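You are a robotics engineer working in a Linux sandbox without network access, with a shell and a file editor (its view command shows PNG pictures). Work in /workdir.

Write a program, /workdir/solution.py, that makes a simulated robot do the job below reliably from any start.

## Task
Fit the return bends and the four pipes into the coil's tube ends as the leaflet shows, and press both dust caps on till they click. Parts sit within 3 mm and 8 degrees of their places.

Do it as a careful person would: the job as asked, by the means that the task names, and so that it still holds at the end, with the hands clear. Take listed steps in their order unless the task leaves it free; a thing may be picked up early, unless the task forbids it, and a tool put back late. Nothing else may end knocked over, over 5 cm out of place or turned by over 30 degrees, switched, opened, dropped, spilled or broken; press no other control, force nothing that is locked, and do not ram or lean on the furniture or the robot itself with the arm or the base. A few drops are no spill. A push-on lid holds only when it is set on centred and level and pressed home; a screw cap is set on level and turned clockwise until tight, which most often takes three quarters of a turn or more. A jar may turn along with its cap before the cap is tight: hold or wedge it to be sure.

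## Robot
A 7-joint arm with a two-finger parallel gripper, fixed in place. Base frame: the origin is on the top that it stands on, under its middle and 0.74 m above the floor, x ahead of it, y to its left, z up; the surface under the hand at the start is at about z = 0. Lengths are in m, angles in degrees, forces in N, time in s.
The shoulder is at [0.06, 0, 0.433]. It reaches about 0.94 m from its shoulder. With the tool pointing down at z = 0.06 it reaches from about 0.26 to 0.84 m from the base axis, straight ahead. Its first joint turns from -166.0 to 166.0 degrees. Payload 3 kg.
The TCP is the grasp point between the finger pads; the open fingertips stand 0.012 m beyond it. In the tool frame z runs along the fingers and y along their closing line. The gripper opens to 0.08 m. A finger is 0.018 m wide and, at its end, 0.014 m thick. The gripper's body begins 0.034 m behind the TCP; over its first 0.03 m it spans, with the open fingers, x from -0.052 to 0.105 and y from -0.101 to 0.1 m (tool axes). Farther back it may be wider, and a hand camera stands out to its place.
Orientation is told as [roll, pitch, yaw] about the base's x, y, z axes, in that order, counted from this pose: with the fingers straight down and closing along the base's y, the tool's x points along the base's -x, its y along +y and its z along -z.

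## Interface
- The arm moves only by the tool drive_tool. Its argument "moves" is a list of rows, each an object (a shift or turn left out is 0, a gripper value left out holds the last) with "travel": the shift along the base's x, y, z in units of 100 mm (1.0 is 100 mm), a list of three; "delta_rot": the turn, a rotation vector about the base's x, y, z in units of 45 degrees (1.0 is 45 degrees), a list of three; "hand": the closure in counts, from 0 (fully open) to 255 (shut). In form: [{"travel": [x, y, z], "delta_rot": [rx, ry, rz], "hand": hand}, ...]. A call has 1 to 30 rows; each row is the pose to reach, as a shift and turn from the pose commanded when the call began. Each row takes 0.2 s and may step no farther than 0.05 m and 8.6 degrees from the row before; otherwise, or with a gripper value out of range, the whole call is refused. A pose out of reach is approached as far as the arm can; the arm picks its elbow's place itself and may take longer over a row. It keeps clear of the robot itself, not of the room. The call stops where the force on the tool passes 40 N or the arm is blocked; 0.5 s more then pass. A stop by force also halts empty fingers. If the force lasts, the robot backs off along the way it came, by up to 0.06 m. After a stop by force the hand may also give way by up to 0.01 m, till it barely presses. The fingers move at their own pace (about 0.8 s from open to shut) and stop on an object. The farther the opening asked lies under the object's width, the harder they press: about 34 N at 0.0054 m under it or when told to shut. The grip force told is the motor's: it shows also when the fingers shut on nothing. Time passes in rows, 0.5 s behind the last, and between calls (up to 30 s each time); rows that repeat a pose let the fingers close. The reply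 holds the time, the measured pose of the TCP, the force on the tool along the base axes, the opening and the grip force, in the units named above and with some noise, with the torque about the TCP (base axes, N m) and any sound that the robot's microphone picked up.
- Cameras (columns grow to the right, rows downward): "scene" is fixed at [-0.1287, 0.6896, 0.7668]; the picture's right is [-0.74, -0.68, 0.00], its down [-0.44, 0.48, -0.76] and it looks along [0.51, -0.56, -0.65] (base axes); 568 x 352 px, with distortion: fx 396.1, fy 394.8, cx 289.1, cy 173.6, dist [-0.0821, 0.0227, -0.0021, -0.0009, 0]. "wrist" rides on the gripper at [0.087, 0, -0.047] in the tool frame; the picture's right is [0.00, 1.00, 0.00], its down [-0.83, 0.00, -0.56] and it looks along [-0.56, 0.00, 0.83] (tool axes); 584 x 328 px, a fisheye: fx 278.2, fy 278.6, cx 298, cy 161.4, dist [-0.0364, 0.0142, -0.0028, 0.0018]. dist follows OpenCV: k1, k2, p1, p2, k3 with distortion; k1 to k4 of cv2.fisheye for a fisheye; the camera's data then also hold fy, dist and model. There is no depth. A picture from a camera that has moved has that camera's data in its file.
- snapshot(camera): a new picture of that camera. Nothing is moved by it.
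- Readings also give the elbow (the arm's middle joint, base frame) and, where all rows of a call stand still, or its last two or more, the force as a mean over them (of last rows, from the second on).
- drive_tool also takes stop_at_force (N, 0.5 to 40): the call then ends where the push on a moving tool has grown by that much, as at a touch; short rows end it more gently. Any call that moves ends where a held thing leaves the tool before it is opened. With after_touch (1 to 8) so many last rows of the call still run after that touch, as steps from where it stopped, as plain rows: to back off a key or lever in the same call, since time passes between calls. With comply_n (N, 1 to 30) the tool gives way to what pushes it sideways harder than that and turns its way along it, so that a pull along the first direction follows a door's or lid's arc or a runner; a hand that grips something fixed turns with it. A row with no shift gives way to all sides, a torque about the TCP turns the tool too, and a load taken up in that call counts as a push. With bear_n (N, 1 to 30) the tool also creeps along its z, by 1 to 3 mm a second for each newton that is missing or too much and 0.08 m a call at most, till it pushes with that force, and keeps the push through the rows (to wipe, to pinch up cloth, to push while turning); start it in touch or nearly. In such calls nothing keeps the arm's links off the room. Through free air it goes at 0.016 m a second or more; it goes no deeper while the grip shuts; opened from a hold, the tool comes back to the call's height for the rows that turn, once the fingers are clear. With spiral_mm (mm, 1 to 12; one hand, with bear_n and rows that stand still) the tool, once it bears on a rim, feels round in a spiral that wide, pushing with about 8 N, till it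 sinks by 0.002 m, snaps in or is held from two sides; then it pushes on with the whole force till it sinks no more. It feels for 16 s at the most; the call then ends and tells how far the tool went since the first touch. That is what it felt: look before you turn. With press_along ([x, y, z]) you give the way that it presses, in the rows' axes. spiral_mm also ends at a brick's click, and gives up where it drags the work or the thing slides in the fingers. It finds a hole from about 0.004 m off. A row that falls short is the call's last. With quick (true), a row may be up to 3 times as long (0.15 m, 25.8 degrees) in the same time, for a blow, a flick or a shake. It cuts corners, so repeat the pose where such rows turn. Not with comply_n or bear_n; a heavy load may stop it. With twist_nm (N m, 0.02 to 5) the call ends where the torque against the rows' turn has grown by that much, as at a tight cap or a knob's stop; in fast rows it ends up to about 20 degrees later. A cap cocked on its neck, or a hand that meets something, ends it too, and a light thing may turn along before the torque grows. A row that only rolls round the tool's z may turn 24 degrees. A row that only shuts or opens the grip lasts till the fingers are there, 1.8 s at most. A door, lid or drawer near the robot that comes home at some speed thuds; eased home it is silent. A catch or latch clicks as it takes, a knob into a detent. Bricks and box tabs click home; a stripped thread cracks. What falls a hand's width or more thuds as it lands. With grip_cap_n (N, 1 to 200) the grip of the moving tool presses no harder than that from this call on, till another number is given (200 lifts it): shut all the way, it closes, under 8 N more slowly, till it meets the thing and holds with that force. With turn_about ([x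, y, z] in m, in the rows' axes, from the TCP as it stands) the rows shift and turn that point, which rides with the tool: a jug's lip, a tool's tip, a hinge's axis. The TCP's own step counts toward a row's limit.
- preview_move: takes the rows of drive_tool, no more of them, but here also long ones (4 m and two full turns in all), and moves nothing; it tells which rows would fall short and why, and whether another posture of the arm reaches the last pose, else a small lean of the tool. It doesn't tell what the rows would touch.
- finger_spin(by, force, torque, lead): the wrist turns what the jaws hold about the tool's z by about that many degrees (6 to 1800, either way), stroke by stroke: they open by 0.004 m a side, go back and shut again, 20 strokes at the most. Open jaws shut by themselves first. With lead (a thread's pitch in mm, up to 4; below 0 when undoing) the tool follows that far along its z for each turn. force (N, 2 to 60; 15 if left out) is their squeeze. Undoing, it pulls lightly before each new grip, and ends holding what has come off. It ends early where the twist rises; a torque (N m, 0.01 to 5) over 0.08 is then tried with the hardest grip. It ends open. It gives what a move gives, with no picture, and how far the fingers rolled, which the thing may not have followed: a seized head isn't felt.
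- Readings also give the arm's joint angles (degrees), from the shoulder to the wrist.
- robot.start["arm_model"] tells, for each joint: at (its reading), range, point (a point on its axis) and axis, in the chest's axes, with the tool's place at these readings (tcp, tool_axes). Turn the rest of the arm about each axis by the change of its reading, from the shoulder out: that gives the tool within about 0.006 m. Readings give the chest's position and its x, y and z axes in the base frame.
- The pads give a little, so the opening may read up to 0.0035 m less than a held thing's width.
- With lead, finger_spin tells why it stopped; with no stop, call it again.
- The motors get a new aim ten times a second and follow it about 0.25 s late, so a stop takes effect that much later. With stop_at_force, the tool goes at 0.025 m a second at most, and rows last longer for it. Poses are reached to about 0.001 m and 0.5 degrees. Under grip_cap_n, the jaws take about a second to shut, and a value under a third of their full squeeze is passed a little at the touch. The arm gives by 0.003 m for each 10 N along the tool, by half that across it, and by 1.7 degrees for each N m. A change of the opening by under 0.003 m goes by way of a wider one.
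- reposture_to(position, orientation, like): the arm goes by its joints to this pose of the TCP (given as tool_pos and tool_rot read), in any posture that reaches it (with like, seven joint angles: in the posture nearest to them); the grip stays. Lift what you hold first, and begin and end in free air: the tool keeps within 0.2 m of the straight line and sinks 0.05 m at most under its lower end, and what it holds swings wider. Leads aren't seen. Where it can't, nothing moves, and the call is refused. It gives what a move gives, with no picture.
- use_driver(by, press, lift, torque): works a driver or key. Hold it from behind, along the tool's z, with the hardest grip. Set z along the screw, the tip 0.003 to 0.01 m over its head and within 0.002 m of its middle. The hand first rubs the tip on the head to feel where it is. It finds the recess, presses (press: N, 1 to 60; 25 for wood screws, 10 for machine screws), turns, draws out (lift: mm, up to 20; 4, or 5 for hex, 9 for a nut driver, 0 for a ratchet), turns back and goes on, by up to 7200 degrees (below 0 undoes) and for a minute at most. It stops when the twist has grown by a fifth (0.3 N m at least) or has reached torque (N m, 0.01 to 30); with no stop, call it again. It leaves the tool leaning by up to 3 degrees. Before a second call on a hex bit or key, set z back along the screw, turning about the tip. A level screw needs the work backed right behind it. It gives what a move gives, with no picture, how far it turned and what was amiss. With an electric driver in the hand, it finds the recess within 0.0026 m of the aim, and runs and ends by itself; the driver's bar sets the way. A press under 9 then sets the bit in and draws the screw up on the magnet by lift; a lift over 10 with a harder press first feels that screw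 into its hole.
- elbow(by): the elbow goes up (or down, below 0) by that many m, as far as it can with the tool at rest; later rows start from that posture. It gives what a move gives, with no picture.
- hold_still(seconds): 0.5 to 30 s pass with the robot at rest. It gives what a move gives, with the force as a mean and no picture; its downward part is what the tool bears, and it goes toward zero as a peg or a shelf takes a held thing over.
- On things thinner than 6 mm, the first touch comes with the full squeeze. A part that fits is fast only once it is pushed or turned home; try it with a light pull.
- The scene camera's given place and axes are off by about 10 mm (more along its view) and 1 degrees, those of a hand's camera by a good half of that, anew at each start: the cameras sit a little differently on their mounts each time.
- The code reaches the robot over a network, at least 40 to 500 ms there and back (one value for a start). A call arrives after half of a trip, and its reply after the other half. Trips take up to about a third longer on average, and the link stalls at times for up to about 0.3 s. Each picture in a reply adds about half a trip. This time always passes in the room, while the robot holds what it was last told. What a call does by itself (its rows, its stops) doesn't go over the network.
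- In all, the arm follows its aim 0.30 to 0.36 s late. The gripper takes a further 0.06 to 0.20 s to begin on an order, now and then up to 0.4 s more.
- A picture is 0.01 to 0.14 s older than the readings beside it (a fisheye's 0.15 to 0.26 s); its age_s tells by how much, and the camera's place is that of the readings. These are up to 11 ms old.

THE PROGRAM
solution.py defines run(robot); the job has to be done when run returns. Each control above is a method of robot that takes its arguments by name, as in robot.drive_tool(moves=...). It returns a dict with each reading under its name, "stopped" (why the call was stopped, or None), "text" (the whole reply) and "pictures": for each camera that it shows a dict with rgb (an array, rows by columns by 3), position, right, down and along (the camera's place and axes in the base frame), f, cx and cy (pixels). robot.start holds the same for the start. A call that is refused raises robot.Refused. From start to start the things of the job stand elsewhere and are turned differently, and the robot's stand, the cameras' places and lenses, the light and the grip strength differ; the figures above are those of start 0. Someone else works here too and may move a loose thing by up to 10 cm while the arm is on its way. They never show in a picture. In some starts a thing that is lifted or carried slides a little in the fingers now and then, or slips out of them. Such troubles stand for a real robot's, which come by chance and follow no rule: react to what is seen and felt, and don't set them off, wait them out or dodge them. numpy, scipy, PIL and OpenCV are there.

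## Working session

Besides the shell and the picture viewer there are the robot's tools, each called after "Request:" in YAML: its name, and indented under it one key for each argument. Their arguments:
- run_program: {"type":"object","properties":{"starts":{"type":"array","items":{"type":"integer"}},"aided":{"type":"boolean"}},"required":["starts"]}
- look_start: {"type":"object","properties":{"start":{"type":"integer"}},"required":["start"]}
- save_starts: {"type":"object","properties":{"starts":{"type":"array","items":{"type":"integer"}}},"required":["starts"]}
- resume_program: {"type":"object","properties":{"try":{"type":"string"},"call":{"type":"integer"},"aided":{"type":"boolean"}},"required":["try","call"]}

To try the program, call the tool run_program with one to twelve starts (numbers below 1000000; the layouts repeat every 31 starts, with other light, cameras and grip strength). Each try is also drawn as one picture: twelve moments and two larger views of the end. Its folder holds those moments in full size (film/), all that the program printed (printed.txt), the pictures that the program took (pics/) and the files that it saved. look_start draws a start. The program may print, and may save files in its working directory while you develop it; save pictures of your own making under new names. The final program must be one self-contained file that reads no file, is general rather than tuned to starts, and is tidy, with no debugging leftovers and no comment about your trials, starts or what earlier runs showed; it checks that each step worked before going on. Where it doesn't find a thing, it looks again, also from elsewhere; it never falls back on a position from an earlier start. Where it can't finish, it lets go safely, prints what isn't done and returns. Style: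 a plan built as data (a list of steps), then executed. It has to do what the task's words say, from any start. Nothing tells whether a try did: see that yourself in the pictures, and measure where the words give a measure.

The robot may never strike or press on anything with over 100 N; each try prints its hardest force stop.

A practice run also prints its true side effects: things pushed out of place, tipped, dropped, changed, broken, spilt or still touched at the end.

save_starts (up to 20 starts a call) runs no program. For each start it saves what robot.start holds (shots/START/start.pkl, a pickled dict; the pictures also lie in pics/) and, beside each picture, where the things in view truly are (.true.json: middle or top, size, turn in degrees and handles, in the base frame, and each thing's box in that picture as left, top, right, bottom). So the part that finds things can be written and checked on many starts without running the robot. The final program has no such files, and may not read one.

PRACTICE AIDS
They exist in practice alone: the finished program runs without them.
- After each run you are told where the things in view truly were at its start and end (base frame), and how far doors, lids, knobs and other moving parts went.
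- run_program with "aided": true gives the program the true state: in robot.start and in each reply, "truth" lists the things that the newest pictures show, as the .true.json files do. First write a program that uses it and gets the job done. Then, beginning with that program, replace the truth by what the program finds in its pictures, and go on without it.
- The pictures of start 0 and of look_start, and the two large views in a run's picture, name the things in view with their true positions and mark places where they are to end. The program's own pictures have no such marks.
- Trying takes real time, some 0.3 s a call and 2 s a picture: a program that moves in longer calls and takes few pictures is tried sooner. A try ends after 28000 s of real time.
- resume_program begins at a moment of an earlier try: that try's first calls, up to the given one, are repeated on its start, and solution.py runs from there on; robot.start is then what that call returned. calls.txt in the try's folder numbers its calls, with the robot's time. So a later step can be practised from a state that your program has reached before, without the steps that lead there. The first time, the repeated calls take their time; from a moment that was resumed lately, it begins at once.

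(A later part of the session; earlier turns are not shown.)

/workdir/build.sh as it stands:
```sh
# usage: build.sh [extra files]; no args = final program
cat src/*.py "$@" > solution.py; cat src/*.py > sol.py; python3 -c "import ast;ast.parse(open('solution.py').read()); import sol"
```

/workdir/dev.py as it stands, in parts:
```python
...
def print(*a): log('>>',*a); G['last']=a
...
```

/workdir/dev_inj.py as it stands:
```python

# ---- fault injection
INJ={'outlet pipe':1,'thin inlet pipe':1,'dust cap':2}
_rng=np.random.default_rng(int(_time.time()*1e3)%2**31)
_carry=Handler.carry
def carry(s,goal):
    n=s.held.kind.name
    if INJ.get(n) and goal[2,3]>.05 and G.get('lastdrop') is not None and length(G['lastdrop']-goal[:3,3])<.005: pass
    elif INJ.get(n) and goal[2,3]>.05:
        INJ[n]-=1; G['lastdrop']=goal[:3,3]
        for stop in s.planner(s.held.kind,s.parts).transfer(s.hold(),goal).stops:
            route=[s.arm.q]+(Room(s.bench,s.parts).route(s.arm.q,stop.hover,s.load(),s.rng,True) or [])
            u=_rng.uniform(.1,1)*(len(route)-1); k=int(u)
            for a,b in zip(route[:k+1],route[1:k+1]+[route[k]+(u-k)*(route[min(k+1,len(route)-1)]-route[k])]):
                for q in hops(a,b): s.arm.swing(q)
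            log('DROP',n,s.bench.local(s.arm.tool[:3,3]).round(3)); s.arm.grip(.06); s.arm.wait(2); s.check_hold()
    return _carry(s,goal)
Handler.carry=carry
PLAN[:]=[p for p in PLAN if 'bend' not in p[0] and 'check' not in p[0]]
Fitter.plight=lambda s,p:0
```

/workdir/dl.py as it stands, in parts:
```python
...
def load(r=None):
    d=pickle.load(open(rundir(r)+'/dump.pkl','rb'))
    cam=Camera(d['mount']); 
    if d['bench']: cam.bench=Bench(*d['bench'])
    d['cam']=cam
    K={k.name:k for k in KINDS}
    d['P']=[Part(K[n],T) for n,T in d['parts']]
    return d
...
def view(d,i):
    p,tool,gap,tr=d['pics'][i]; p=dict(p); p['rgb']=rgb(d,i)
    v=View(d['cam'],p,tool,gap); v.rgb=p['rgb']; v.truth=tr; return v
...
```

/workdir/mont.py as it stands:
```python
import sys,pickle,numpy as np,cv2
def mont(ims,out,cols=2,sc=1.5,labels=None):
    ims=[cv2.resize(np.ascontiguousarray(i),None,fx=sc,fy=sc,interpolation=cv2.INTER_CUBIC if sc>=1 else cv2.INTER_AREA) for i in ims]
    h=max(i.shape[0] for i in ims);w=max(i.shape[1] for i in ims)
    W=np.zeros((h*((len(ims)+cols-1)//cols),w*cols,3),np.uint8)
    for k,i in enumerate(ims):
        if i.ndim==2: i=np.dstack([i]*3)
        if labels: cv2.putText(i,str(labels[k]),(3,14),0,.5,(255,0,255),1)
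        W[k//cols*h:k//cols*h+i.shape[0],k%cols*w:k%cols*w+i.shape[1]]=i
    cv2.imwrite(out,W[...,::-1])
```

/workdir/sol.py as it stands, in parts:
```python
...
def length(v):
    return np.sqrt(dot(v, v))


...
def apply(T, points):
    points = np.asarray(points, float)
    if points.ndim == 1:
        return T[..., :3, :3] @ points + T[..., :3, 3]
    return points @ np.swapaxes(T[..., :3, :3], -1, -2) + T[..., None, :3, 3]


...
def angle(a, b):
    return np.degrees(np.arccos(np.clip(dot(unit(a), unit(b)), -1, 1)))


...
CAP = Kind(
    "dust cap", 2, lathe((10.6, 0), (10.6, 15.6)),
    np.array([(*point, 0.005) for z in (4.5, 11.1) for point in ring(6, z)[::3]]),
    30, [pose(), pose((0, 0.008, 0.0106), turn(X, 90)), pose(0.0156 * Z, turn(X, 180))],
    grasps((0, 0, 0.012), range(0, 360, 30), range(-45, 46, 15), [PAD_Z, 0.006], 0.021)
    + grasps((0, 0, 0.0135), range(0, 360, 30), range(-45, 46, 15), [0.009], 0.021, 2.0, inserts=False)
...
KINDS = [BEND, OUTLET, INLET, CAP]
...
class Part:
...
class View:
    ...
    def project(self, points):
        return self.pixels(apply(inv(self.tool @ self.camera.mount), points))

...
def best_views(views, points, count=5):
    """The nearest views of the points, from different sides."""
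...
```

Request:
run_program:
  starts: [1,2,6,8,12,19,21,23]
  aided: true

```text
start 1: the program ran to its end; ended at 1912 s after 1038 calls; force stops 0; side effects: none; picture: runs/024_start1/film.png
truly, at the start (base frame, m): thin inlet pipe middle [0.728, 0.233, 0.044], turned -135.0 degrees; outlet pipe middle [0.764, 0.198, 0.039], turned -135.0 degrees; thin inlet pipe middle [0.191, -0.304, 0.044], turned -135.0 degrees; outlet pipe middle [0.226, -0.339, 0.039], turned -135.0 degrees; return bend middle [0.529, -0.036, 0.022], turned -54.0 degrees; return bend middle [0.187, -0.438, 0.022], turned 13.0 degrees; return bend middle [0.327, 0.066, 0.022], turned 14.0 degrees; return bend middle [0.283, -0.023, 0.006], turned -84.0 degrees; return bend middle [0.492, 0.153, 0.027], turned 100.0 degrees; return bend middle [0.128, -0.284, 0.022], turned 117.0 degrees; return bend middle [0.389, 0.258, 0.022], turned 58.0 degrees; return bend middle [0.266, -0.199, 0.015], turned 144.0 degrees; return bend middle [0.627, 0.058, 0.022], turned 30.0 degrees; return bend middle [0.44, -0.119, 0.022], turned 73.0 degrees; dust cap middle [0.729, 0.296, 0.008], turned -67.0 degrees; dust cap middle [0.333, -0.227, 0.008], turned 26.0 degrees
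truly, at the end (base frame, m): thin inlet pipe middle [0.544, 0.139, 0.1], turned -174.0 degrees; outlet pipe middle [0.305, -0.139, 0.095], turned -135.0 degrees; thin inlet pipe middle [0.297, -0.108, 0.1], turned 135.0 degrees; outlet pipe middle [0.552, 0.108, 0.095], turned 127.0 degrees; return bend middle [0.529, -0.036, 0.022], turned -54.0 degrees; return bend middle [0.187, -0.438, 0.022], turned 13.0 degrees; return bend middle [0.327, 0.066, 0.022], turned 14.0 degrees; return bend middle [0.283, -0.023, 0.006], turned -84.0 degrees; return bend middle [0.492, 0.153, 0.027], turned 100.0 degrees; return bend middle [0.091, -0.403, 0.022], turned 90.0 degrees; return bend middle [0.389, 0.258, 0.022], turned 58.0 degrees; return bend middle [0.266, -0.199, 0.015], turned 144.0 degrees; return bend middle [0.628, 0.06, 0.022], turned 25.0 degrees; return bend middle [0.44, -0.119, 0.022], turned 73.0 degrees; dust cap middle [0.55, 0.113, 0.136], turned -145.0 degrees; dust cap middle [0.305, -0.139, 0.124], turned 27.0 degrees
('Not done (the dust cap does not go down all the way):', 'press on the left dust cap')

start 2: the program ran to its end; ended at 1022 s after 537 calls; force stops 0; side effects: none; picture: runs/024_start2/film.png
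truly, at the start (base frame, m): thin inlet pipe middle [0.764, 0.339, 0.044], turned -135.0 degrees; outlet pipe middle [0.799, 0.304, 0.039], turned -135.0 degrees; thin inlet pipe middle [0.226, -0.198, 0.044], turned -135.0 degrees; outlet pipe middle [0.262, -0.233, 0.039], turned -135.0 degrees; return bend middle [0.727, 0.362, 0.022], turned -28.0 degrees; return bend middle [0.226, -0.292, 0.022], turned -6.0 degrees; return bend middle [0.367, 0.26, 0.022], turned -72.0 degrees; return bend middle [0.43, 0.191, 0.022], turned 151.0 degrees; return bend middle [0.498, 0.229, 0.027], turned -6.0 degrees; return bend middle [0.576, 0.013, 0.022], turned -64.0 degrees; return bend middle [0.69, 0.151, 0.022], turned -74.0 degrees; return bend middle [0.127, -0.171, 0.022], turned -144.0 degrees; return bend middle [0.714, 0.443, 0.022], turned -165.0 degrees; return bend middle [0.503, -0.033, 0.022], turned 96.0 degrees; dust cap middle [0.596, 0.501, 0.008], turned -85.0 degrees; dust cap middle [0.291, 0.093, 0.008], turned 109.0 degrees
truly, at the end (base frame, m): thin inlet pipe middle [0.764, 0.339, 0.044], turned -135.0 degrees; outlet pipe middle [0.34, -0.033, 0.095], turned -75.0 degrees; thin inlet pipe middle [0.226, -0.198, 0.044], turned -135.0 degrees; outlet pipe middle [0.102, -0.186, 0.008], turned -152.0 degrees; return bend middle [0.727, 0.362, 0.022], turned -28.0 degrees; return bend middle [0.226, -0.292, 0.022], turned -6.0 degrees; return bend middle [0.367, 0.26, 0.022], turned -72.0 degrees; return bend middle [0.43, 0.191, 0.022], turned 151.0 degrees; return bend middle [0.498, 0.229, 0.027], turned -6.0 degrees; return bend middle [0.576, 0.013, 0.022], turned -64.0 degrees; return bend middle [0.69, 0.151, 0.022], turned -74.0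 degrees; return bend middle [0.119, -0.162, 0.022], turned 177.0 degrees; return bend middle [0.714, 0.443, 0.022], turned -165.0 degrees; return bend middle [0.503, -0.033, 0.022], turned 96.0 degrees; dust cap middle [0.596, 0.501, 0.008], turned -85.0 degrees; dust cap middle [0.291, 0.093, 0.008], turned 109.0 degrees
('Not done (no outlet pipe is to be had):', 'fit the left outlet pipe; fit the right inlet pipe; fit

start 6: the program ran to its end; ended at 2120 s after 1109 calls; force stops 0; side effects: none; picture: runs/024_start6/film.png
truly, at the start (base frame, m): thin inlet pipe middle [0.35, 0.73, 0.044], turned -90.0 degrees; outlet pipe middle [0.4, 0.73, 0.039], turned -90.0 degrees; thin inlet pipe middle [0.35, -0.03, 0.044], turned -90.0 degrees; outlet pipe middle [0.4, -0.03, 0.039], turned -90.0 degrees; return bend middle [0.144, 0.819, 0.022], turned -143.0 degrees; return bend middle [0.403, 0.273, 0.022], turned -179.0 degrees; return bend middle [0.412, 0.694, 0.022], turned -14.0 degrees; return bend middle [0.194, 0.252, 0.022], turned 62.0 degrees; return bend middle [0.441, 0.331, 0.022], turned 122.0 degrees; return bend middle [0.257, 0.062, 0.026], turned -158.0 degrees; return bend middle [0.125, 0.518, 0.022], turned 124.0 degrees; return bend middle [0.289, -0.166, 0.022], turned 82.0 degrees; return bend middle [0.224, 0.484, 0.006], turned -89.0 degrees; return bend middle [0.288, 0.0, 0.022], turned -61.0 degrees; dust cap middle [0.167, 0.424, 0.008], turned 45.0 degrees; dust cap middle [0.444, -0.071, 0.008], turned 63.0 degrees
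truly, at the end (base frame, m): thin inlet pipe middle [0.286, 0.183, 0.1], turned 180.0 degrees; outlet pipe middle [0.314, 0.168, 0.095], turned 90.0 degrees; thin inlet pipe middle [0.286, 0.533, 0.1], turned 151.0 degrees; outlet pipe middle [0.314, 0.517, 0.095], turned 3.0 degrees; return bend middle [0.144, 0.819, 0.022], turned -143.0 degrees; return bend middle [0.118, 0.427, 0.022], turned -180.0 degrees; return bend middle [0.412, 0.694, 0.022], turned -14.0 degrees; return bend middle [0.194, 0.252, 0.022], turned 62.0 degrees; return bend middle [0.443, 0.332, 0.022], turned 116.0 degrees; return bend middle [0.255, 0.065, 0.026], turned -168.0 degrees; return bend middle [0.125, 0.518, 0.022], turned 124.0 degrees; return bend middle [0.289, -0.166, 0.022], turned 82.0 degrees; return bend middle [0.224, 0.484, 0.006], turned -89.0 degrees; return bend middle [0.486, -0.17, 0.022], turned 135.0 degrees; dust cap middle [0.309, 0.517, 0.136], turned -26.0 degrees; dust cap middle [0.314, 0.168, 0.124], turned 122.0 degrees
('Not done (the dust cap does not go down all the way):', 'press on the left dust cap')

start 8: the program ran to its end; ended at 1168 s after 536 calls; force stops 0; side effects: none; picture: runs/024_start8/film.png
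truly, at the start (base frame, m): thin inlet pipe middle [0.35, 0.43, 0.044], turned -90.0 degrees; outlet pipe middle [0.4, 0.43, 0.039], turned -90.0 degrees; thin inlet pipe middle [0.35, -0.33, 0.044], turned -90.0 degrees; outlet pipe middle [0.4, -0.33, 0.039], turned -90.0 degrees; return bend middle [0.215, 0.457, 0.022], turned -83.0 degrees; return bend middle [0.398, -0.401, 0.022], turned -75.0 degrees; return bend middle [0.433, 0.221, 0.022], turned 133.0 degrees; return bend middle [0.218, -0.184, 0.006], turned 115.0 degrees; return bend middle [0.166, 0.295, 0.022], turned 10.0 degrees; return bend middle [0.116, -0.339, 0.022], turned 124.0 degrees; return bend middle [0.408, 0.163, 0.022], turned 28.0 degrees; return bend middle [0.455, -0.098, 0.022], turned 92.0 degrees; return bend middle [0.141, 0.347, 0.022], turned 141.0 degrees; return bend middle [0.457, -0.377, 0.022], turned -120.0 degrees; dust cap middle [0.449, 0.427, 0.008], turned -107.0 degrees; dust cap middle [0.337, -0.441, 0.008], turned -57.0 degrees
truly, at the end (base frame, m): thin inlet pipe middle [0.35, 0.43, 0.044], turned -90.0 degrees; outlet pipe middle [0.481, 0.276, 0.008], turned -156.0 degrees; thin inlet pipe middle [0.35, -0.33, 0.044], turned -90.0 degrees; outlet pipe middle [0.314, -0.133, 0.095], turned -90.0 degrees; return bend middle [0.215, 0.457, 0.022], turned -83.0 degrees; return bend middle [0.398, -0.401, 0.022], turned -75.0 degrees; return bend middle [0.433, 0.221, 0.022], turned 133.0 degrees; return bend middle [0.218, -0.184, 0.006], turned 115.0 degrees; return bend middle [0.166, 0.295, 0.022], turned 10.0 degrees; return bend middle [0.116, -0.339, 0.022], turned 124.0 degrees; return bend middle [0.408, 0.163, 0.022], turned 28.0 degrees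; return bend middle [0.455, -0.098, 0.022], turned 92.0 degrees; return bend middle [0.141, 0.347, 0.022], turned 141.0 degrees; return bend middle [0.457, -0.377, 0.022], turned -120.0 degrees; dust cap middle [0.449, 0.427, 0.008], turned -107.0 degrees; dust cap middle [0.337, -0.441, 0.008], turned -57.0 degrees
('Not done (no outlet pipe is to be had):', 'fit the left outlet pipe; fit the right inlet pipe; fit

start 12: the program ran to its end; ended at 2527 s after 1301 calls; force stops 0; side effects: none; picture: runs/024_start12/film.png
truly, at the start (base frame, m): thin inlet pipe middle [0.35, 0.68, 0.044], turned -90.0 degrees; outlet pipe middle [0.4, 0.68, 0.039], turned -90.0 degrees; thin inlet pipe middle [0.35, -0.08, 0.044], turned -90.0 degrees; outlet pipe middle [0.4, -0.08, 0.039], turned -90.0 degrees; return bend middle [0.219, 0.574, 0.006], turned -157.0 degrees; return bend middle [0.47, 0.068, 0.022], turned -55.0 degrees; return bend middle [0.188, 0.292, 0.022], turned -109.0 degrees; return bend middle [0.429, 0.164, 0.022], turned 75.0 degrees; return bend middle [0.382, 0.47, 0.022], turned -99.0 degrees; return bend middle [0.393, 0.336, 0.022], turned 96.0 degrees; return bend middle [0.378, 0.77, 0.022], turned 41.0 degrees; return bend middle [0.386, 0.111, 0.022], turned -103.0 degrees; return bend middle [0.375, 0.402, 0.006], turned -90.0 degrees; return bend middle [0.248, 0.073, 0.027], turned -123.0 degrees; dust cap middle [0.161, 0.664, 0.008], turned 106.0 degrees; dust cap middle [0.447, -0.18, 0.008], turned -58.0 degrees
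truly, at the end (base frame, m): thin inlet pipe middle [0.286, 0.133, 0.1], turned -90.0 degrees; outlet pipe middle [0.314, 0.117, 0.095], turned -30.0 degrees; thin inlet pipe middle [0.286, 0.483, 0.1], turned 162.0 degrees; outlet pipe middle [0.314, 0.467, 0.095], turned -60.0 degrees; return bend middle [0.219, 0.574, 0.006], turned -157.0 degrees; return bend middle [0.47, 0.068, 0.022], turned -55.0 degrees; return bend middle [0.188, 0.292, 0.022], turned -109.0 degrees; return bend middle [0.135, 0.527, 0.022], turned 125.0 degrees; return bend middle [0.147, 0.404, 0.022], turned -135.0 degrees; return bend middle [0.393, 0.336, 0.022], turned 96.0 degrees; return bend middle [0.378, 0.77, 0.022], turned 41.0 degrees; return bend middle [0.102, 0.46, 0.022], turned -47.0 degrees; return bend middle [0.375, 0.398, 0.006], turned -89.0 degrees; return bend middle [0.248, 0.073, 0.027], turned -123.0 degrees; dust cap middle [0.314, 0.117, 0.124], turned 107.0 degrees; dust cap middle [0.348, 0.552, 0.01], turned -155.0 degrees
('Not done (the dust cap does not go down all the way):', 'press on the left dust cap')

start 19: the program ran to its end; ended at 1201 s after 586 calls; force stops 0; side effects: none; picture: runs/024_start19/film.png
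truly, at the start (base frame, m): thin inlet pipe middle [0.693, 0.198, 0.044], turned -135.0 degrees; outlet pipe middle [0.728, 0.162, 0.039], turned -135.0 degrees; thin inlet pipe middle [0.155, -0.339, 0.044], turned -135.0 degrees; outlet pipe middle [0.191, -0.375, 0.039], turned -135.0 degrees; return bend middle [0.464, -0.062, 0.026], turned 146.0 degrees; return bend middle [0.516, -0.096, 0.022], turned 58.0 degrees; return bend middle [0.623, 0.314, 0.022], turned 15.0 degrees; return bend middle [0.193, -0.473, 0.022], turned -172.0 degrees; return bend middle [0.563, 0.265, 0.022], turned -68.0 degrees; return bend middle [0.352, 0.206, 0.022], turned -68.0 degrees; return bend middle [0.216, -0.009, 0.022], turned 103.0 degrees; return bend middle [0.708, 0.306, 0.022], turned 36.0 degrees; return bend middle [0.4, -0.193, 0.022], turned -163.0 degrees; dust cap middle [0.817, 0.246, 0.008], turned -145.0 degrees; dust cap middle [0.261, -0.033, 0.008], turned 43.0 degrees; circuit chart middle [0.801, -0.01, 0.133], turned -131.0 degrees
truly, at the end (base frame, m): thin inlet pipe middle [0.194, -0.094, 0.006], turned -139.0 degrees; outlet pipe middle [0.269, -0.174, 0.095], turned -135.0 degrees; thin inlet pipe middle [0.261, -0.144, 0.1], turned -104.0 degrees; outlet pipe middle [0.517, 0.073, 0.095], turned -135.0 degrees; return bend middle [0.464, -0.062, 0.026], turned 146.0 degrees; return bend middle [0.516, -0.096, 0.022], turned 58.0 degrees; return bend middle [0.623, 0.314, 0.022], turned 15.0 degrees; return bend middle [0.193, -0.473, 0.022], turned -172.0 degrees; return bend middle [0.563, 0.265, 0.022], turned -68.0 degrees; return bend middle [0.086, -0.252, 0.022], turned -128.0 degrees; return bend middle [0.352, 0.206, 0.022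], turned -68.0 degrees; return bend middle [0.216, -0.009, 0.022], turned 103.0 degrees; return bend middle [0.708, 0.306, 0.022], turned 36.0 degrees; return bend middle [0.4, -0.193, 0.022], turned -163.0 degrees; dust cap middle [0.817, 0.246, 0.008], turned -145.0 degrees; dust cap middle [0.261, -0.033, 0.008], turned 43.0 degrees
('Not done (no thin inlet pipe is to be had):', 'fit the left inlet pipe; press on the right dust ca

start 21: the program ran to its end; ended at 1842 s after 873 calls; force stops 0; side effects: none; picture: runs/024_start21/film.png
truly, at the start (base frame, m): thin inlet pipe middle [0.35, 0.13, 0.044], turned -90.0 degrees; outlet pipe middle [0.4, 0.13, 0.039], turned -90.0 degrees; thin inlet pipe middle [0.35, -0.63, 0.044], turned -90.0 degrees; outlet pipe middle [0.4, -0.63, 0.039], turned -90.0 degrees; return bend middle [0.135, -0.252, 0.022], turned 133.0 degrees; return bend middle [0.175, -0.653, 0.022], turned -34.0 degrees; return bend middle [0.217, 0.129, 0.022], turned 25.0 degrees; return bend middle [0.242, -0.324, 0.027], turned 121.0 degrees; return bend middle [0.408, -0.232, 0.022], turned -35.0 degrees; return bend middle [0.152, -0.59, 0.022], turned 3.0 degrees; return bend middle [0.427, -0.13, 0.022], turned 155.0 degrees; return bend middle [0.453, -0.609, 0.022], turned -26.0 degrees; return bend middle [0.258, 0.217, 0.022], turned -40.0 degrees; return bend middle [0.439, -0.28, 0.022], turned 161.0 degrees; dust cap middle [0.384, -0.033, 0.008], turned -180.0 degrees; dust cap middle [0.409, -0.407, 0.008], turned 118.0 degrees
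truly, at the end (base frame, m): thin inlet pipe middle [0.286, -0.067, 0.1], turned -90.0 degrees; outlet pipe middle [0.314, -0.083, 0.095], turned 85.0 degrees; thin inlet pipe middle [0.286, -0.417, 0.1], turned -90.0 degrees; outlet pipe middle [0.314, -0.433, 0.095], turned -90.0 degrees; return bend middle [0.135, -0.252, 0.022], turned 133.0 degrees; return bend middle [0.175, -0.653, 0.022], turned -34.0 degrees; return bend middle [0.217, 0.129, 0.022], turned 25.0 degrees; return bend middle [0.242, -0.324, 0.027], turned 121.0 degrees; return bend middle [0.408, -0.232, 0.022], turned -35.0 degrees; return bend middle [0.152, -0.59, 0.022], turned 3.0 degrees; return bend middle [0.427, -0.13, 0.022], turned 155.0 degrees; return bend middle [0.453, -0.609, 0.022], turned -26.0 degrees; return bend middle [0.258, 0.217, 0.022], turned -40.0 degrees; return bend middle [0.439, -0.28, 0.022], turned 161.0 degrees; dust cap middle [0.314, -0.083, 0.124], turned 66.0 degrees; dust cap middle [0.314, -0.433, 0.124], turned 30.0 degrees
('All the parts are in their places, and both caps have clicked.',)

start 23: the program ran to its end; ended at 947 s after 516 calls; force stops 0; side effects: none; picture: runs/024_start23/film.png
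truly, at the start (base frame, m): thin inlet pipe middle [0.156, 0.339, 0.044], turned -45.0 degrees; outlet pipe middle [0.191, 0.375, 0.039], turned -45.0 degrees; thin inlet pipe middle [0.693, -0.198, 0.044], turned -45.0 degrees; outlet pipe middle [0.728, -0.163, 0.039], turned -45.0 degrees; return bend middle [0.202, -0.031, 0.022], turned 6.0 degrees; return bend middle [0.471, 0.092, 0.022], turned 59.0 degrees; return bend middle [0.421, 0.129, 0.022], turned -40.0 degrees; return bend middle [0.776, -0.266, 0.022], turned -157.0 degrees; return bend middle [0.424, 0.196, 0.022], turned 132.0 degrees; return bend middle [0.514, 0.061, 0.022], turned -59.0 degrees; return bend middle [0.1, 0.315, 0.022], turned 47.0 degrees; return bend middle [0.602, 0.012, 0.022], turned 53.0 degrees; return bend middle [0.023, 0.39, 0.022], turned 29.0 degrees; return bend middle [0.552, -0.039, 0.027], turned -147.0 degrees; dust cap middle [0.267, 0.002, 0.008], turned -153.0 degrees; dust cap middle [0.674, -0.272, 0.008], turned 64.0 degrees
truly, at the end (base frame, m): thin inlet pipe middle [0.156, 0.339, 0.044], turned -45.0 degrees; outlet pipe middle [0.528, -0.084, 0.095], turned -45.0 degrees; thin inlet pipe middle [0.693, -0.198, 0.044], turned -45.0 degrees; outlet pipe middle [0.573, -0.137, 0.008], turned 137.0 degrees; return bend middle [0.202, -0.031, 0.022], turned 6.0 degrees; return bend middle [0.471, 0.092, 0.022], turned 59.0 degrees; return bend middle [0.421, 0.129, 0.022], turned -40.0 degrees; return bend middle [0.776, -0.266, 0.022], turned -157.0 degrees; return bend middle [0.424, 0.196, 0.022], turned 132.0 degrees; return bend middle [0.514, 0.061, 0.022], turned -59.0 degrees; return bend middle [0.1, 0.315, 0.022], turned 47.0 degrees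; return bend middle [0.602, 0.012, 0.022], turned 53.0 degrees; return bend middle [0.023, 0.39, 0.022], turned 29.0 degrees; return bend middle [0.552, -0.039, 0.027], turned -147.0 degrees; dust cap middle [0.267, 0.002, 0.008], turned -153.0 degrees; dust cap middle [0.674, -0.272, 0.008], turned 64.0 degrees
('Not done (no outlet pipe is to be had):', 'fit the left outlet pipe; fit the right inlet pipe; fit
```

```bash
cd /workdir && W=150 python3 brief.py | grep -v REFUSED | awk '{k=$0; sub(/^c[0-9]+ p[0-9]+ /,"",k); if (s[k]++<2 || /^##/) print; if (/^##/) delete s}'
```

```text
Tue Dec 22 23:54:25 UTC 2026
## 1 L1 spirals 0 1555 c1038 p134 end cpu 98
c58 p17 == right outlet pipe [.1 -.38 .042] t0 cost .3 .1 .1 w16 [1 0 52] tilt15
c69 p18 DROP outlet pipe [.097 -.345 .128]
c71 p18 >> the outlet pipe slipped out of the fingers
c107 p23 == left outlet pipe bend [-.009 -.411 .023] t0 cost 1.6 .2 .2 w44 [0 1 26] tilt10 DETOUR [.05 -.52 0] t0
c141 p27 == left outlet pipe [.016 -.359 .008] t88 cost 8.1 2.8 .3 w15 [0 10 64] tilt48 DETOUR [-.22 .27 0] t0
c202 p33 == right inlet pipe [.05 .38 .033] t0 cost .4 .2 1.6 w12 [-1 1 44] tilt15
c215 p34 DROP thin inlet pipe [.133 .115 .208]
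c216 p34    thud [1.0 .1 1.1] [33.0 23.7 -24.7 133.1 84.1 5.3 .8]
c217 p34 >> the thin inlet pipe slipped out of the fingers
c257 p39 == left inlet pipe [.148 .152 .006] t90 cost 12.0 2.1 .3 w12 [0 10 31] tilt90 DETOUR [-.22 .24 .01] t90
c321 p45 == right dust cap [.006 .425 .008] t0 cost .4 .4 .3 w21 [1 -0 15] tilt15
c332 p46 DROP dust cap [.134 .208 .145]
c333 p46    thud [.2 .5 -.4] [-1.5 37.7 4.8 109.1 13.1 38.6 54.6]
c334 p46 >> the dust cap slipped out of the fingers
c373 p51 == left dust cap [.177 .192 .008] t0 cost .6 2.3 .2 w21 [-2 0 18] tilt15
c386 p52 DROP dust cap [.025 .171 .191]
c387 p52    thud thud [.7 -.6 -.5] [27.0 18.8 -14.9 138.0 -28.3 18.3 85.1]
c388 p52 >> the dust cap slipped out of the fingers
c400 p55 == left dust cap [.082 .19 .008] t0 cost 3.1 1.2 .2 w21 [-2 0 19] tilt7 DETOUR [-.22 .27 0] t0
c435 p59 == left dust cap [-.217 .269 .008] t0 cost .0 .1 .1 w21 [0 0 15] tilt0
c457 p60 press False 12.1
c458 p60 >> the dust cap does not go down all the way
c492 p66 == left dust cap [-.22 .269 .008] t0 cost .0 .2 .1 w21 [0 0 15] tilt0
c496 p67 >> the dust cap is not where it was
c507 p70 == left dust cap [-.159 .223 .008] t0 cost .1 .1 .2 w21 [0 0 15] tilt0
c525 p71 press False 12.2
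c526 p71 >> the dust cap does not go down all the way
c561 p77 == left dust cap [-.217 .268 .008] t0 cost .0 .1 .1 w21 [0 0 15] tilt0
c582 p78 press False 12.4
c618 p84 == left dust cap [-.218 .269 .008] t0 cost .1 .2 .1 w21 [0 0 15] tilt0
c639 p85 press False 12.2
c672 p91 == left dust cap [-.217 .268 .008] t0 cost .1 .1 .2 w21 [0 0 15] tilt0
c694 p92 press False 12.5
c729 p98 == left dust cap [-.219 .268 .008] t0 cost .1 .2 .4 w21 [0 0 15] tilt0
c784 p105 == left dust cap [-.218 .267 .008] t0 cost .0 .1 .5 w21 [0 0 15] tilt0
c806 p106 press False 12.3
c845 p112 == left dust cap [-.219 .268 .008] t0 cost .3 .5 .1 w21 [-1 0 15] tilt15
c867 p113 press False 12.0
c901 p119 == left dust cap [-.22 .269 .008] t0 cost .0 .1 .5 w21 [0 0 15] tilt0
c919 p120 press False 12.5
c957 p126 == left dust cap [-.217 .268 .008] t0 cost .4 .4 .1 w21 [1 0 15] tilt15
c977 p127 press False 12.3
c1015 p133 == left dust cap [-.218 .268 .008] t0 cost .3 .4 .2 w21 [-1 0 15] tilt15
c1035 p134 >> Not done (the dust cap does not go down all the way): press on the left dust cap
## 12 L12 spirals 0 1920 c1299 p170 end cpu 196
c59 p17 == right outlet pipe [.1 -.38 .042] t0 cost .3 .2 .2 w16 [1 0 52] tilt15
c74 p18 DROP outlet pipe [.072 -.257 .151]
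c76 p18 >> the outlet pipe slipped out of the fingers
c117 p23 == left outlet pipe bend [.087 -.189 .023] t0 cost 1.8 1.6 .1 w44 [0 0 30] tilt0 DETOUR [-.2 .16 0] t0
c154 p27 == left outlet pipe [.077 -.241 .008] t88 cost 8.7 1.6 .5 w15 [0 10 60] tilt69 DETOUR [.16 -.52 0] t0
c221 p33 == right inlet pipe [.05 -.38 .033] t0 cost 1.1 .3 .9 w12 [0 2 38] tilt45
c237 p34 DROP thin inlet pipe [.019 -.169 .217]
c239 p34 >> the thin inlet pipe slipped out of the fingers
c249 p37 == right inlet pipe [.05 .38 .033] t0 cost .4 .1 1.9 w12 [-1 1 44] tilt15
c277 p39 == left inlet pipe bend [.13 -.136 .023] t0 cost 1.9 .5 .3 w44 [-0 -1 26] tilt10 DETOUR [-.17 .23 0] t0
c313 p43 == left inlet pipe [.113 -.147 .006] t90 cost 9.7 2.9 6.6 w12 [0 12 35] tilt64 DETOUR [-.16 .08 0] t0
c376 p49 == right dust cap [-.139 .364 .008] t0 cost .4 .3 .1 w21 [1 -0 15] tilt15
c389 p50 DROP dust cap [-.111 .35 .099]
c391 p50 >> the dust cap slipped out of the fingers
c429 p55 == left dust cap [.148 -.48 .008] t0 cost .0 .1 .2 w21 [0 0 15] tilt0
c442 p56 DROP dust cap [.075 .133 .211]
c443 p56    thud [.4 -.7 -.3] [54.3 18.8 -.4 130.3 .6 30.8 83.0]
c444 p56 >> the dust cap slipped out of the fingers
c456 p59 stock missing ['bend' 'dust cap']
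c465 p62 stock missing ['bend' 'dust cap']
c524 p80 == left dust cap bend [.082 .177 .023] t0 cost 3.9 1.2 .4 w12 [3 0 44] tilt30 DETOUR [-.15 .1 0] t0
c560 p84 == left dust cap [.093 .135 .011] t90 cost 14.6 2.8 .4 w21 [0 9 10] tilt96 DETOUR [-.21 .26 .01] t90
c573 p85   row 4: the held thing left the tool[.9 -.1 .9] [38.8 43.9 11.3 117.4 -9.3 26.3 -166.0]
c599 p88 stock missing ['dust cap']
c608 p91 stock missing ['dust cap']
c636 p99 == left dust cap [.108 .147 .008] t0 cost .3 3.0 .2 w21 [1 -0 15] tilt15
c657 p100 press False 12.3
c658 p100 >> the dust cap does not go down all the way
c697 p106 == left dust cap [.142 -.52 .008] t0 cost .0 .2 .1 w21 [0 0 15] tilt0
c722 p107 press False 12.5
c723 p107 >> the dust cap does not go down all the way
c762 p113 == left dust cap [.142 -.519 .008] t0 cost .0 .2 .1 w21 [0 0 15] tilt0
c788 p114 press False 11.6
c829 p120 == left dust cap [.141 -.52 .008] t0 cost .0 .1 .2 w21 [0 0 15] tilt0
c852 p121 press False 12.6
c890 p127 == left dust cap [.144 -.521 .008] t0 cost .1 .2 .1 w21 [0 0 15] tilt0
c914 p128 press False 12.7
c952 p134 == left dust cap [.141 -.521 .008] t0 cost .1 .3 .1 w21 [0 0 15] tilt0
c979 p135 press False 11.8
c1019 p141 == left dust cap [.141 -.521 .008] t0 cost .0 .2 .4 w21 [0 0 15] tilt0
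c1044 p142 press False 12.8
c1083 p148 == left dust cap [.142 -.52 .008] t0 cost .0 .2 .3 w21 [0 0 15] tilt0
c1107 p149 press False 12.2
c1148 p155 == left dust cap [.145 -.519 .008] t0 cost .0 .3 .3 w21 [0 0 15] tilt0
c1175 p156 press False 13.5
c1211 p162 == left dust cap [.142 -.52 .008] t0 cost .1 .2 .2 w21 [0 0 15] tilt0
c1233 p163 press False 12.2
c1272 p169 == left dust cap [.143 -.52 .008] t0 cost .1 .3 .7 w21 [0 0 15] tilt0
c1295 p170 press False 12.1
c1296 p170 >> Not done (the dust cap does not go down all the way): press on the left dust cap
## 19 L19 spirals 0  963 c585 p143 end cpu 163
c57 p17 == right outlet pipe [.1 -.38 .042] t0 cost .3 .3 .4 w16 [1 0 52] tilt15
c69 p18 DROP outlet pipe [.053 -.225 .162]
c70 p18    thud [.9 -.5 -.7] [-43.2 5.3 -4.8 161.6 1.5 28.0 -4.3]
c71 p18 >> the outlet pipe slipped out of the fingers
c142 p25 == right inlet pipe [.05 .38 .033] t0 cost .5 .2 2.1 w12 [-1 0 44] tilt15
c156 p26 DROP thin inlet pipe [.001 -.158 .202]
c158 p26 >> the thin inlet pipe slipped out of the fingers
c169 p29 == right inlet pipe [.05 -.38 .033] t0 cost .4 .3 2.2 w12 [0 1 44] tilt15
c227 p39 >> no thin inlet pipe is to be had
c255 p47 >> no thin inlet pipe is to be had
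c584 p143 >> Not done (no thin inlet pipe is to be had): fit the left inlet pipe; press on the right dust cap; press on the left dust cap
## 2 L2 spirals 0  919 c537 p146 end cpu 179
c58 p17 == right outlet pipe [.1 -.38 .042] t0 cost .3 .2 .2 w16 [1 -0 52] tilt15
c69 p18 DROP outlet pipe [.233 -.474 .457]
c70 p18    thud thud [.0 .9 .9] [-58.1 -19.3 -2.9 136.4 3.6 58.7 -195.5]
c71 p18 >> the outlet pipe slipped out of the fingers
c85 p21 stock missing ['outlet pipe']
c95 p24 stock missing ['bend' 'outlet pipe']
c126 p32 == right outlet pipe [.1 .38 .042] t0 cost .5 1.1 .3 w16 [0 -1 52] tilt15
c183 p42 >> no outlet pipe is to be had
c208 p50 >> no outlet pipe is to be had
c536 p146 >> Not done (no outlet pipe is to be had): fit the left outlet pipe; fit the right inlet pipe; fit the left inlet pipe; press on the right d
## 21 L21 spirals 1 1312 c872 p161 end cpu 124
c60 p17 == right outlet pipe [.1 .38 .042] t0 cost .0 .2 .3 w16 [0 0 52] tilt0
c73 p18 DROP outlet pipe [.118 .306 .132]
c75 p18 >> the outlet pipe slipped out of the fingers
c89 p21 stock missing ['outlet pipe' 'dust cap']
c101 p24 stock missing ['outlet pipe' 'dust cap']
c163 p42 == right outlet pipe [.1 -.38 .042] t0 cost .0 .3 .3 w16 [0 0 52] tilt0
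c253 p62 >> no outlet pipe is to be had
c316 p80 >> no outlet pipe is to be had
c362 p93 == left outlet pipe [.128 .207 .008] t87 cost 3.7 1.3 .5 w12 [0 9 33] tilt75
c374 p94 >> the fingers did not get hold of the outlet pipe
c385 p97 == left outlet pipe [.128 .209 .008] t87 cost 3.3 1.3 .3 w12 [0 10 31] tilt55
c396 p98 >> the fingers did not get hold of the outlet pipe
c409 p101 == left outlet pipe [.129 .208 .008] t87 cost 3.2 5.9 .2 w12 [0 10 32] tilt50
c434 p105 == left outlet pipe [.129 .207 .008] t87 cost 3.7 4.5 .5 w12 [0 9 33] tilt75
c455 p109 == left outlet pipe [.13 .207 .008] t87 cost 3.7 5.4 1.2 w12 [0 9 35] tilt65
c476 p113 == left outlet pipe [.132 .208 .008] t87 cost 3.7 9.1 .6 w12 [0 9 33] tilt75
c524 p119 == right inlet pipe [.05 -.38 .033] t0 cost .0 .1 .2 w12 [0 0 44] tilt0
c537 p120 DROP thin inlet pipe [.029 -.288 .218]
c538 p120    thud [.0 -.2 -.5] [-62.5 26.4 -1.1 116.0 1.4 37.8 -184.2]
c539 p120 >> the thin inlet pipe slipped out of the fingers
c574 p125 == left inlet pipe [.05 .38 .033] t0 cost .4 .2 3.1 w12 [1 -1 44] tilt15
c598 p127 == right dust cap [.109 -.158 .008] t0 cost .1 .5 .3 w21 [0 0 15] tilt0
c611 p128 DROP dust cap [.026 -.188 .19]
c612 p128    thud [.2 .6 -.1] [-87.3 21.4 26.4 134.1 -20.4 28.3 -193.2]
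c613 p128 >> the dust cap slipped out of the fingers
c625 p131 == right dust cap [.102 -.244 .011] t90 cost 12.8 .4 .2 w21 [0 8 9] tilt123 DETOUR [-.16 -.23 .01] t90
c676 p137 == left dust cap [.122 .179 .008] t180 cost 11.3 2.7 .5 w21 [-1 -1 -2] tilt155 DETOUR [.09 .52 .01] t115
c711 p141 == left dust cap [.091 .522 .011] t90 cost 2.6 .1 .4 w21 [0 7 11] tilt75
c720 p142 DROP dust cap [.116 .531 .109]
c722 p142 >> the dust cap slipped out of the fingers
c732 p145 == left dust cap [.014 .598 .011] t90 cost 2.5 .5 .2 w21 [0 6 13] tilt55
c753 p146 press False 12.2
c754 p146 >> the dust cap does not go down all the way
c788 p152 == left dust cap [-.17 -.223 .011] t90 cost 2.7 .3 .2 w21 [0 6 13] tilt55
c806 p153 press False 11.7
c807 p153 >> the dust cap does not go down all the way
## 23 L23 spirals 0  844 c516 p135 end cpu 165
c59 p17 == right outlet pipe [.1 -.38 .042] t0 cost .0 .1 .1 w16 [0 0 52] tilt0
c73 p18 DROP outlet pipe [.04 -.232 .166]
c74 p18    thud [-.5 -.4 .5] [-11.7 24.4 .7 130.6 -.3 25.0 -55.9]
c75 p18 >> the outlet pipe slipped out of the fingers
c85 p21 == right outlet pipe [.1 .38 .042] t0 cost .0 .3 .2 w16 [0 0 52] tilt0
c144 p31 >> no outlet pipe is to be had
c170 p39 >> no outlet pipe is to be had
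c515 p135 >> Not done (no outlet pipe is to be had): fit the left outlet pipe; fit the right inlet pipe; fit the left inlet pipe; press on the right d
## 6 L6 spirals 0 1640 c1109 p140 end cpu 125
c61 p17 == right outlet pipe [.1 -.38 .042] t0 cost .3 .3 .2 w16 [1 0 52] tilt15
c75 p18 DROP outlet pipe [.089 -.312 .134]
c77 p18 >> the outlet pipe slipped out of the fingers
c118 p23 == left outlet pipe [-.009 -.324 .02] t90 cost 13.4 1.7 .2 w12 [0 8 30] tilt85 DETOUR [.21 -.5 .01] t88
c126 p24 >> the fingers did not get hold of the outlet pipe
c138 p27 == left outlet pipe bend [-.018 -.349 .023] t0 cost 2.7 1.6 .1 w12 [0 0 44] tilt0 DETOUR [.19 -.52 0] t0
c209 p33 == right inlet pipe [.05 -.38 .033] t0 cost .7 .3 .7 w12 [0 1 39] tilt30
c222 p34 DROP thin inlet pipe [.057 -.274 .104]
c224 p34 >> the thin inlet pipe slipped out of the fingers
c256 p39 == left inlet pipe [-.012 -.271 .02] t90 cost 14.9 1.9 .3 w12 [0 8 28] tilt89 DETOUR [-.19 .11 .01] t90
c318 p45 == right dust cap [-.133 .075 .008] t0 cost .7 .3 .6 w21 [-1 1 18] tilt15
c333 p46 DROP dust cap [.017 -.175 .195]
c335 p46 >> the dust cap slipped out of the fingers
c371 p51 == left dust cap bend [.103 -.077 .023] t0 cost 2.6 .1 .1 w12 [1 0 40] tilt15 DETOUR [-.18 .08 0] t0
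c405 p55 == left dust cap [.095 -.052 .011] t90 cost 2.8 3.0 3.1 w21 [0 7 11] tilt75
c419 p56 DROP dust cap [.047 .185 .232]
c420 p56    thud thud [.5 -.7 -.3] [-8.7 54.3 64.5 125.3 20.2 17.8 -97.4]
c421 p56 >> the dust cap slipped out of the fingers
c436 p59 stock missing ['dust cap']
c446 p62 == left dust cap [.126 -.103 .008] t0 cost .7 1.4 .1 w21 [-1 -1 18] tilt15
c465 p63 press False 12.2
c466 p63 >> the dust cap does not go down all the way
c502 p69 == left dust cap [-.162 .236 .008] t0 cost .0 .3 .2 w21 [0 0 15] tilt0
c526 p70 press False 12.6
c527 p70 >> the dust cap does not go down all the way
c560 p76 == left dust cap [-.161 .236 .008] t0 cost .1 .2 .1 w21 [0 0 15] tilt0
c581 p77 press False 12.5
c616 p83 == left dust cap [-.162 .236 .008] t0 cost .1 .3 .2 w21 [0 0 15] tilt0
c637 p84 press False 12.0
c675 p90 == left dust cap [-.162 .237 .008] t0 cost .1 .3 .1 w21 [0 0 15] tilt0
c699 p91 press False 12.3
c736 p97 == left dust cap [-.162 .236 .008] t0 cost .1 .2 .1 w21 [0 0 15] tilt0
c759 p98 press False 12.4
c796 p104 == left dust cap [-.162 .237 .008] t0 cost .1 .3 .1 w21 [0 0 15] tilt0
c818 p105 press False 12.2
c856 p111 == left dust cap [-.162 .236 .008] t0 cost .3 .1 .4 w21 [0 0 18] tilt0
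c877 p112 press False 12.4
c913 p118 == left dust cap [-.161 .236 .008] t0 cost .3 .3 .1 w21 [-0 1 15] tilt15
c931 p119 press False 12.3
c965 p125 == left dust cap [-.162 .235 .008] t0 cost .3 .3 .4 w21 [0 0 18] tilt0
c985 p126 press False 12.1
c1024 p132 == left dust cap [-.162 .237 .008] t0 cost .4 .3 .1 w21 [-0 1 15] tilt15
c1083 p139 == left dust cap [-.161 .237 .008] t0 cost .5 .3 .1 w21 [0 1 15] tilt15
c1106 p140 >> Not done (the dust cap does not go down all the way): press on the left dust cap
## 8 L8 spirals 0  965 c536 p141 end cpu 170
c61 p17 == right outlet pipe [.1 .38 .042] t0 cost .3 .2 .3 w16 [1 0 52] tilt15
c74 p18 DROP outlet pipe [.214 .223 .272]
c75 p18    thud [1.1 -.4 .4] [30.6 12.9 -.3 125.9 3.9 47.8 23.6]
c76 p18 >> the outlet pipe slipped out of the fingers
c114 p23 == left outlet pipe [.205 .22 .031] t33 cost 7.2 3.2 .4 w16 [-5 9 59] tilt69 DETOUR [-.21 .41 0] t0
c125 p24 >> the fingers did not get hold of the outlet pipe
c164 p35 >> no outlet pipe is to be had
c193 p43 >> no outlet pipe is to be had
c219 p51 stock missing ['bend']
c237 p56 stock missing ['bend']
c535 p141 >> Not done (no outlet pipe is to be had): fit the left outlet pipe; fit the right inlet pipe; fit the left inlet pipe; press on the right d
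```

```bash
cd /workdir
cat > capset.py <<'EOF'
# collect cap observations (with truth) from aided dumps
from dl import *
out=[]
for s in (1,6,12,21,2,8,19,23):
    d=load('24_%d'%s); K={k.name:k for k in KINDS}; seen=[]
    for npic,nv,a,P in d['stock']:
        for k,T,pl in P:
            if k=='dust cap' and not pl and not any(np.allclose(T,U) for U in seen):
                seen.append(T); c=apply(T,CAP.middle)
                tr=[t for p in d['pics'][npic-nv:npic] for t in p[3] if t['name']==k and length(c-t['centre'])<.006]
                if tr: out.append((s,npic,nv,T,tr[-1],[(k2,T2) for k2,T2,_ in P if T2 is not T]))
pickle.dump(out,open('caps.pkl','wb'))
print([(i,o[0],int(angle(o[3][:3,2],Z)),int(o[4]['tilt'])) for i,o in enumerate(out)])
EOF
python3 capset.py | tr -d ' '
```

```text
[(0,1,0,0),(1,1,0,0),(2,1,0,0),(3,1,0,180),(4,1,0,180),(5,1,0,180),(6,1,0,180),(7,1,0,180),(8,1,0,180),(9,1,0,180),(10,1,0,180),(11,1,0,180),(12,1,0,180),(13,6,0,0),(14,6,0,0),(15,6,0,0),(16,6,0,0),(17,6,0,0),(18,6,89,90),(19,6,0,180),(20,6,0,180),(21,6,0,180),(22,6,0,180),(23,6,0,180),(24,6,0,180),(25,6,0,180),(26,6,0,180),(27,6,0,180),(28,12,0,0),(29,12,0,0),(30,12,0,0),(31,12,0,0),(32,12,90,90),(33,12,0,180),(34,12,0,180),(35,12,0,180),(36,12,0,180),(37,12,0,180),(38,12,0,180),(39,12,0,180),(40,12,0,180),(41,21,0,0),(42,21,0,0),(43,21,0,0),(44,21,0,0),(45,21,0,0),(46,21,0,0),(47,21,0,0),(48,21,0,0),(49,21,0,0),(50,21,0,0),(51,21,0,0),(52,21,0,0),(53,21,0,0),(54,21,155,0),(55,21,179,0),(56,21,179,0),(57,21,179,0),(58,21,179,0),(59,21,179,0),(60,21,179,0),(61,21,0,0),(62,21,89,90),(63,21,90,90),(64,21,90,90),(65,21,90,90),(66,21,90,90),(67,21,90,90),(68,2,0,0),(69,2,0,0),(70,2,0,0),(71,2,0,0),(72,2,0,0),(73,2,0,0),(74,2,0,0),(75,2,0,0),(76,2,0,0),(77,2,0,0),(78,2,0,0),(79,2,0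,0),(80,2,0,0),(81,2,0,0),(82,2,0,0),(83,2,0,0),(84,2,0,0),(85,2,0,0),(86,2,0,0),(87,2,0,0),(88,2,0,0),(89,2,0,0),(90,2,0,0),(91,2,0,0),(92,2,0,0),(93,2,0,0),(94,2,0,0),(95,2,0,0),(96,2,0,0),(97,2,0,0),(98,2,0,0),(99,8,0,0),(100,8,0,0),(101,8,0,0),(102,8,0,0),(103,8,0,0),(104,8,0,0),(105,8,0,0),(106,8,0,0),(107,8,0,0),(108,8,0,0),(109,8,0,0),(110,8,0,0),(111,8,0,0),(112,8,0,0),(113,8,0,0),(114,8,0,0),(115,8,0,0),(116,8,0,0),(117,8,0,0),(118,8,0,0),(119,8,0,0),(120,8,0,0),(121,8,0,0),(122,8,0,0),(123,8,0,0),(124,8,0,0),(125,8,0,0),(126,8,0,0),(127,8,0,0),(128,8,0,0),(129,8,0,0),(130,8,0,0),(131,8,0,0),(132,19,0,0),(133,19,0,0),(134,19,0,0),(135,19,0,0),(136,19,0,0),(137,19,0,0),(138,19,0,0),(139,19,0,0),(140,19,0,0),(141,19,0,0),(142,19,0,0),(143,19,0,0),(144,19,0,0),(145,19,0,0),(146,19,0,0),(147,19,0,0),(148,19,0,0),(149,19,0,0),(150,19,0,0),(151,19,0,0),(152,19,0,0),(153,19,0,0),(154,19,0,0),(155,19,0,0),(156,19,0,0),(157,19,0,0),(158,19,0,0),(159,19,0,0),(160,19,0,0),(161,19,0,0),(162,19,0,0),(163,23,0,0),(164,23,0,0),(165,23,0,0),(166,23,0,0),(167,23,0,0),(168,23,0,0),(169,23,0,0),(170,23,0,0),(171,23,0,0),(172,23,0,0),(173,23,0,0),(174,23,0,0),(175,23,0,0),(176,23,0,0),(177,23,0,0),(178,23,0,0),(179,23,0,0),(180,23,0,0),(181,23,0,0),(182,23,0,0),(183,23,0,0),(184,23,0,0),(185,23,0,0),(186,23,0,0),(187,23,0,0),(188,23,0,0),(189,23,0,0),(190,23,0,0),(191,23,0,0),(192,23,0,0),(193,23,0,0)]
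```

```bash
cd /workdir && cat > capv.py <<'EOF'
from dl import *
from mont import mont
import functools
C=pickle.load(open('caps.pkl','rb')); K={k.name:k for k in KINDS}
@functools.cache
def D(s):
    d=load('24_%d'%s); [view(d,i) for i in range(8)]; return d
def case(i):
    s,npic,nv,T,tr,O=C[i]; d=D(s); p=Part(CAP,T)
    return p,best_views([view(d,k) for k in range(npic-nv,npic)],p.spine),tr,[Part(K[k],T) for k,T in O]
def crop(v,p,h=.02,n=75):
    c=v.project(p); S=n/(h/length(p-v.eye)*280)
    return cv2.warpAffine(v.rgb,np.array([[S,0,n-S*c[0]],[0,S,n-S*c[1]]]),(2*n,2*n),flags=cv2.INTER_CUBIC)
if __name__=='__main__':
    ims=[];L=[]
    for i in map(int,sys.argv[1:]):
        p,V,tr,O=case(i)
        for v in (V*3)[:3]: ims.append(crop(v,p.middle)); L.append('%d t%d'%(i,tr['tilt']))
    mont(ims,'pics/c.png',9,1,L)
EOF
python3 capv.py 0 2 3 4 18 19 32 33 54 62 64 66
```

```text
(no output)
```

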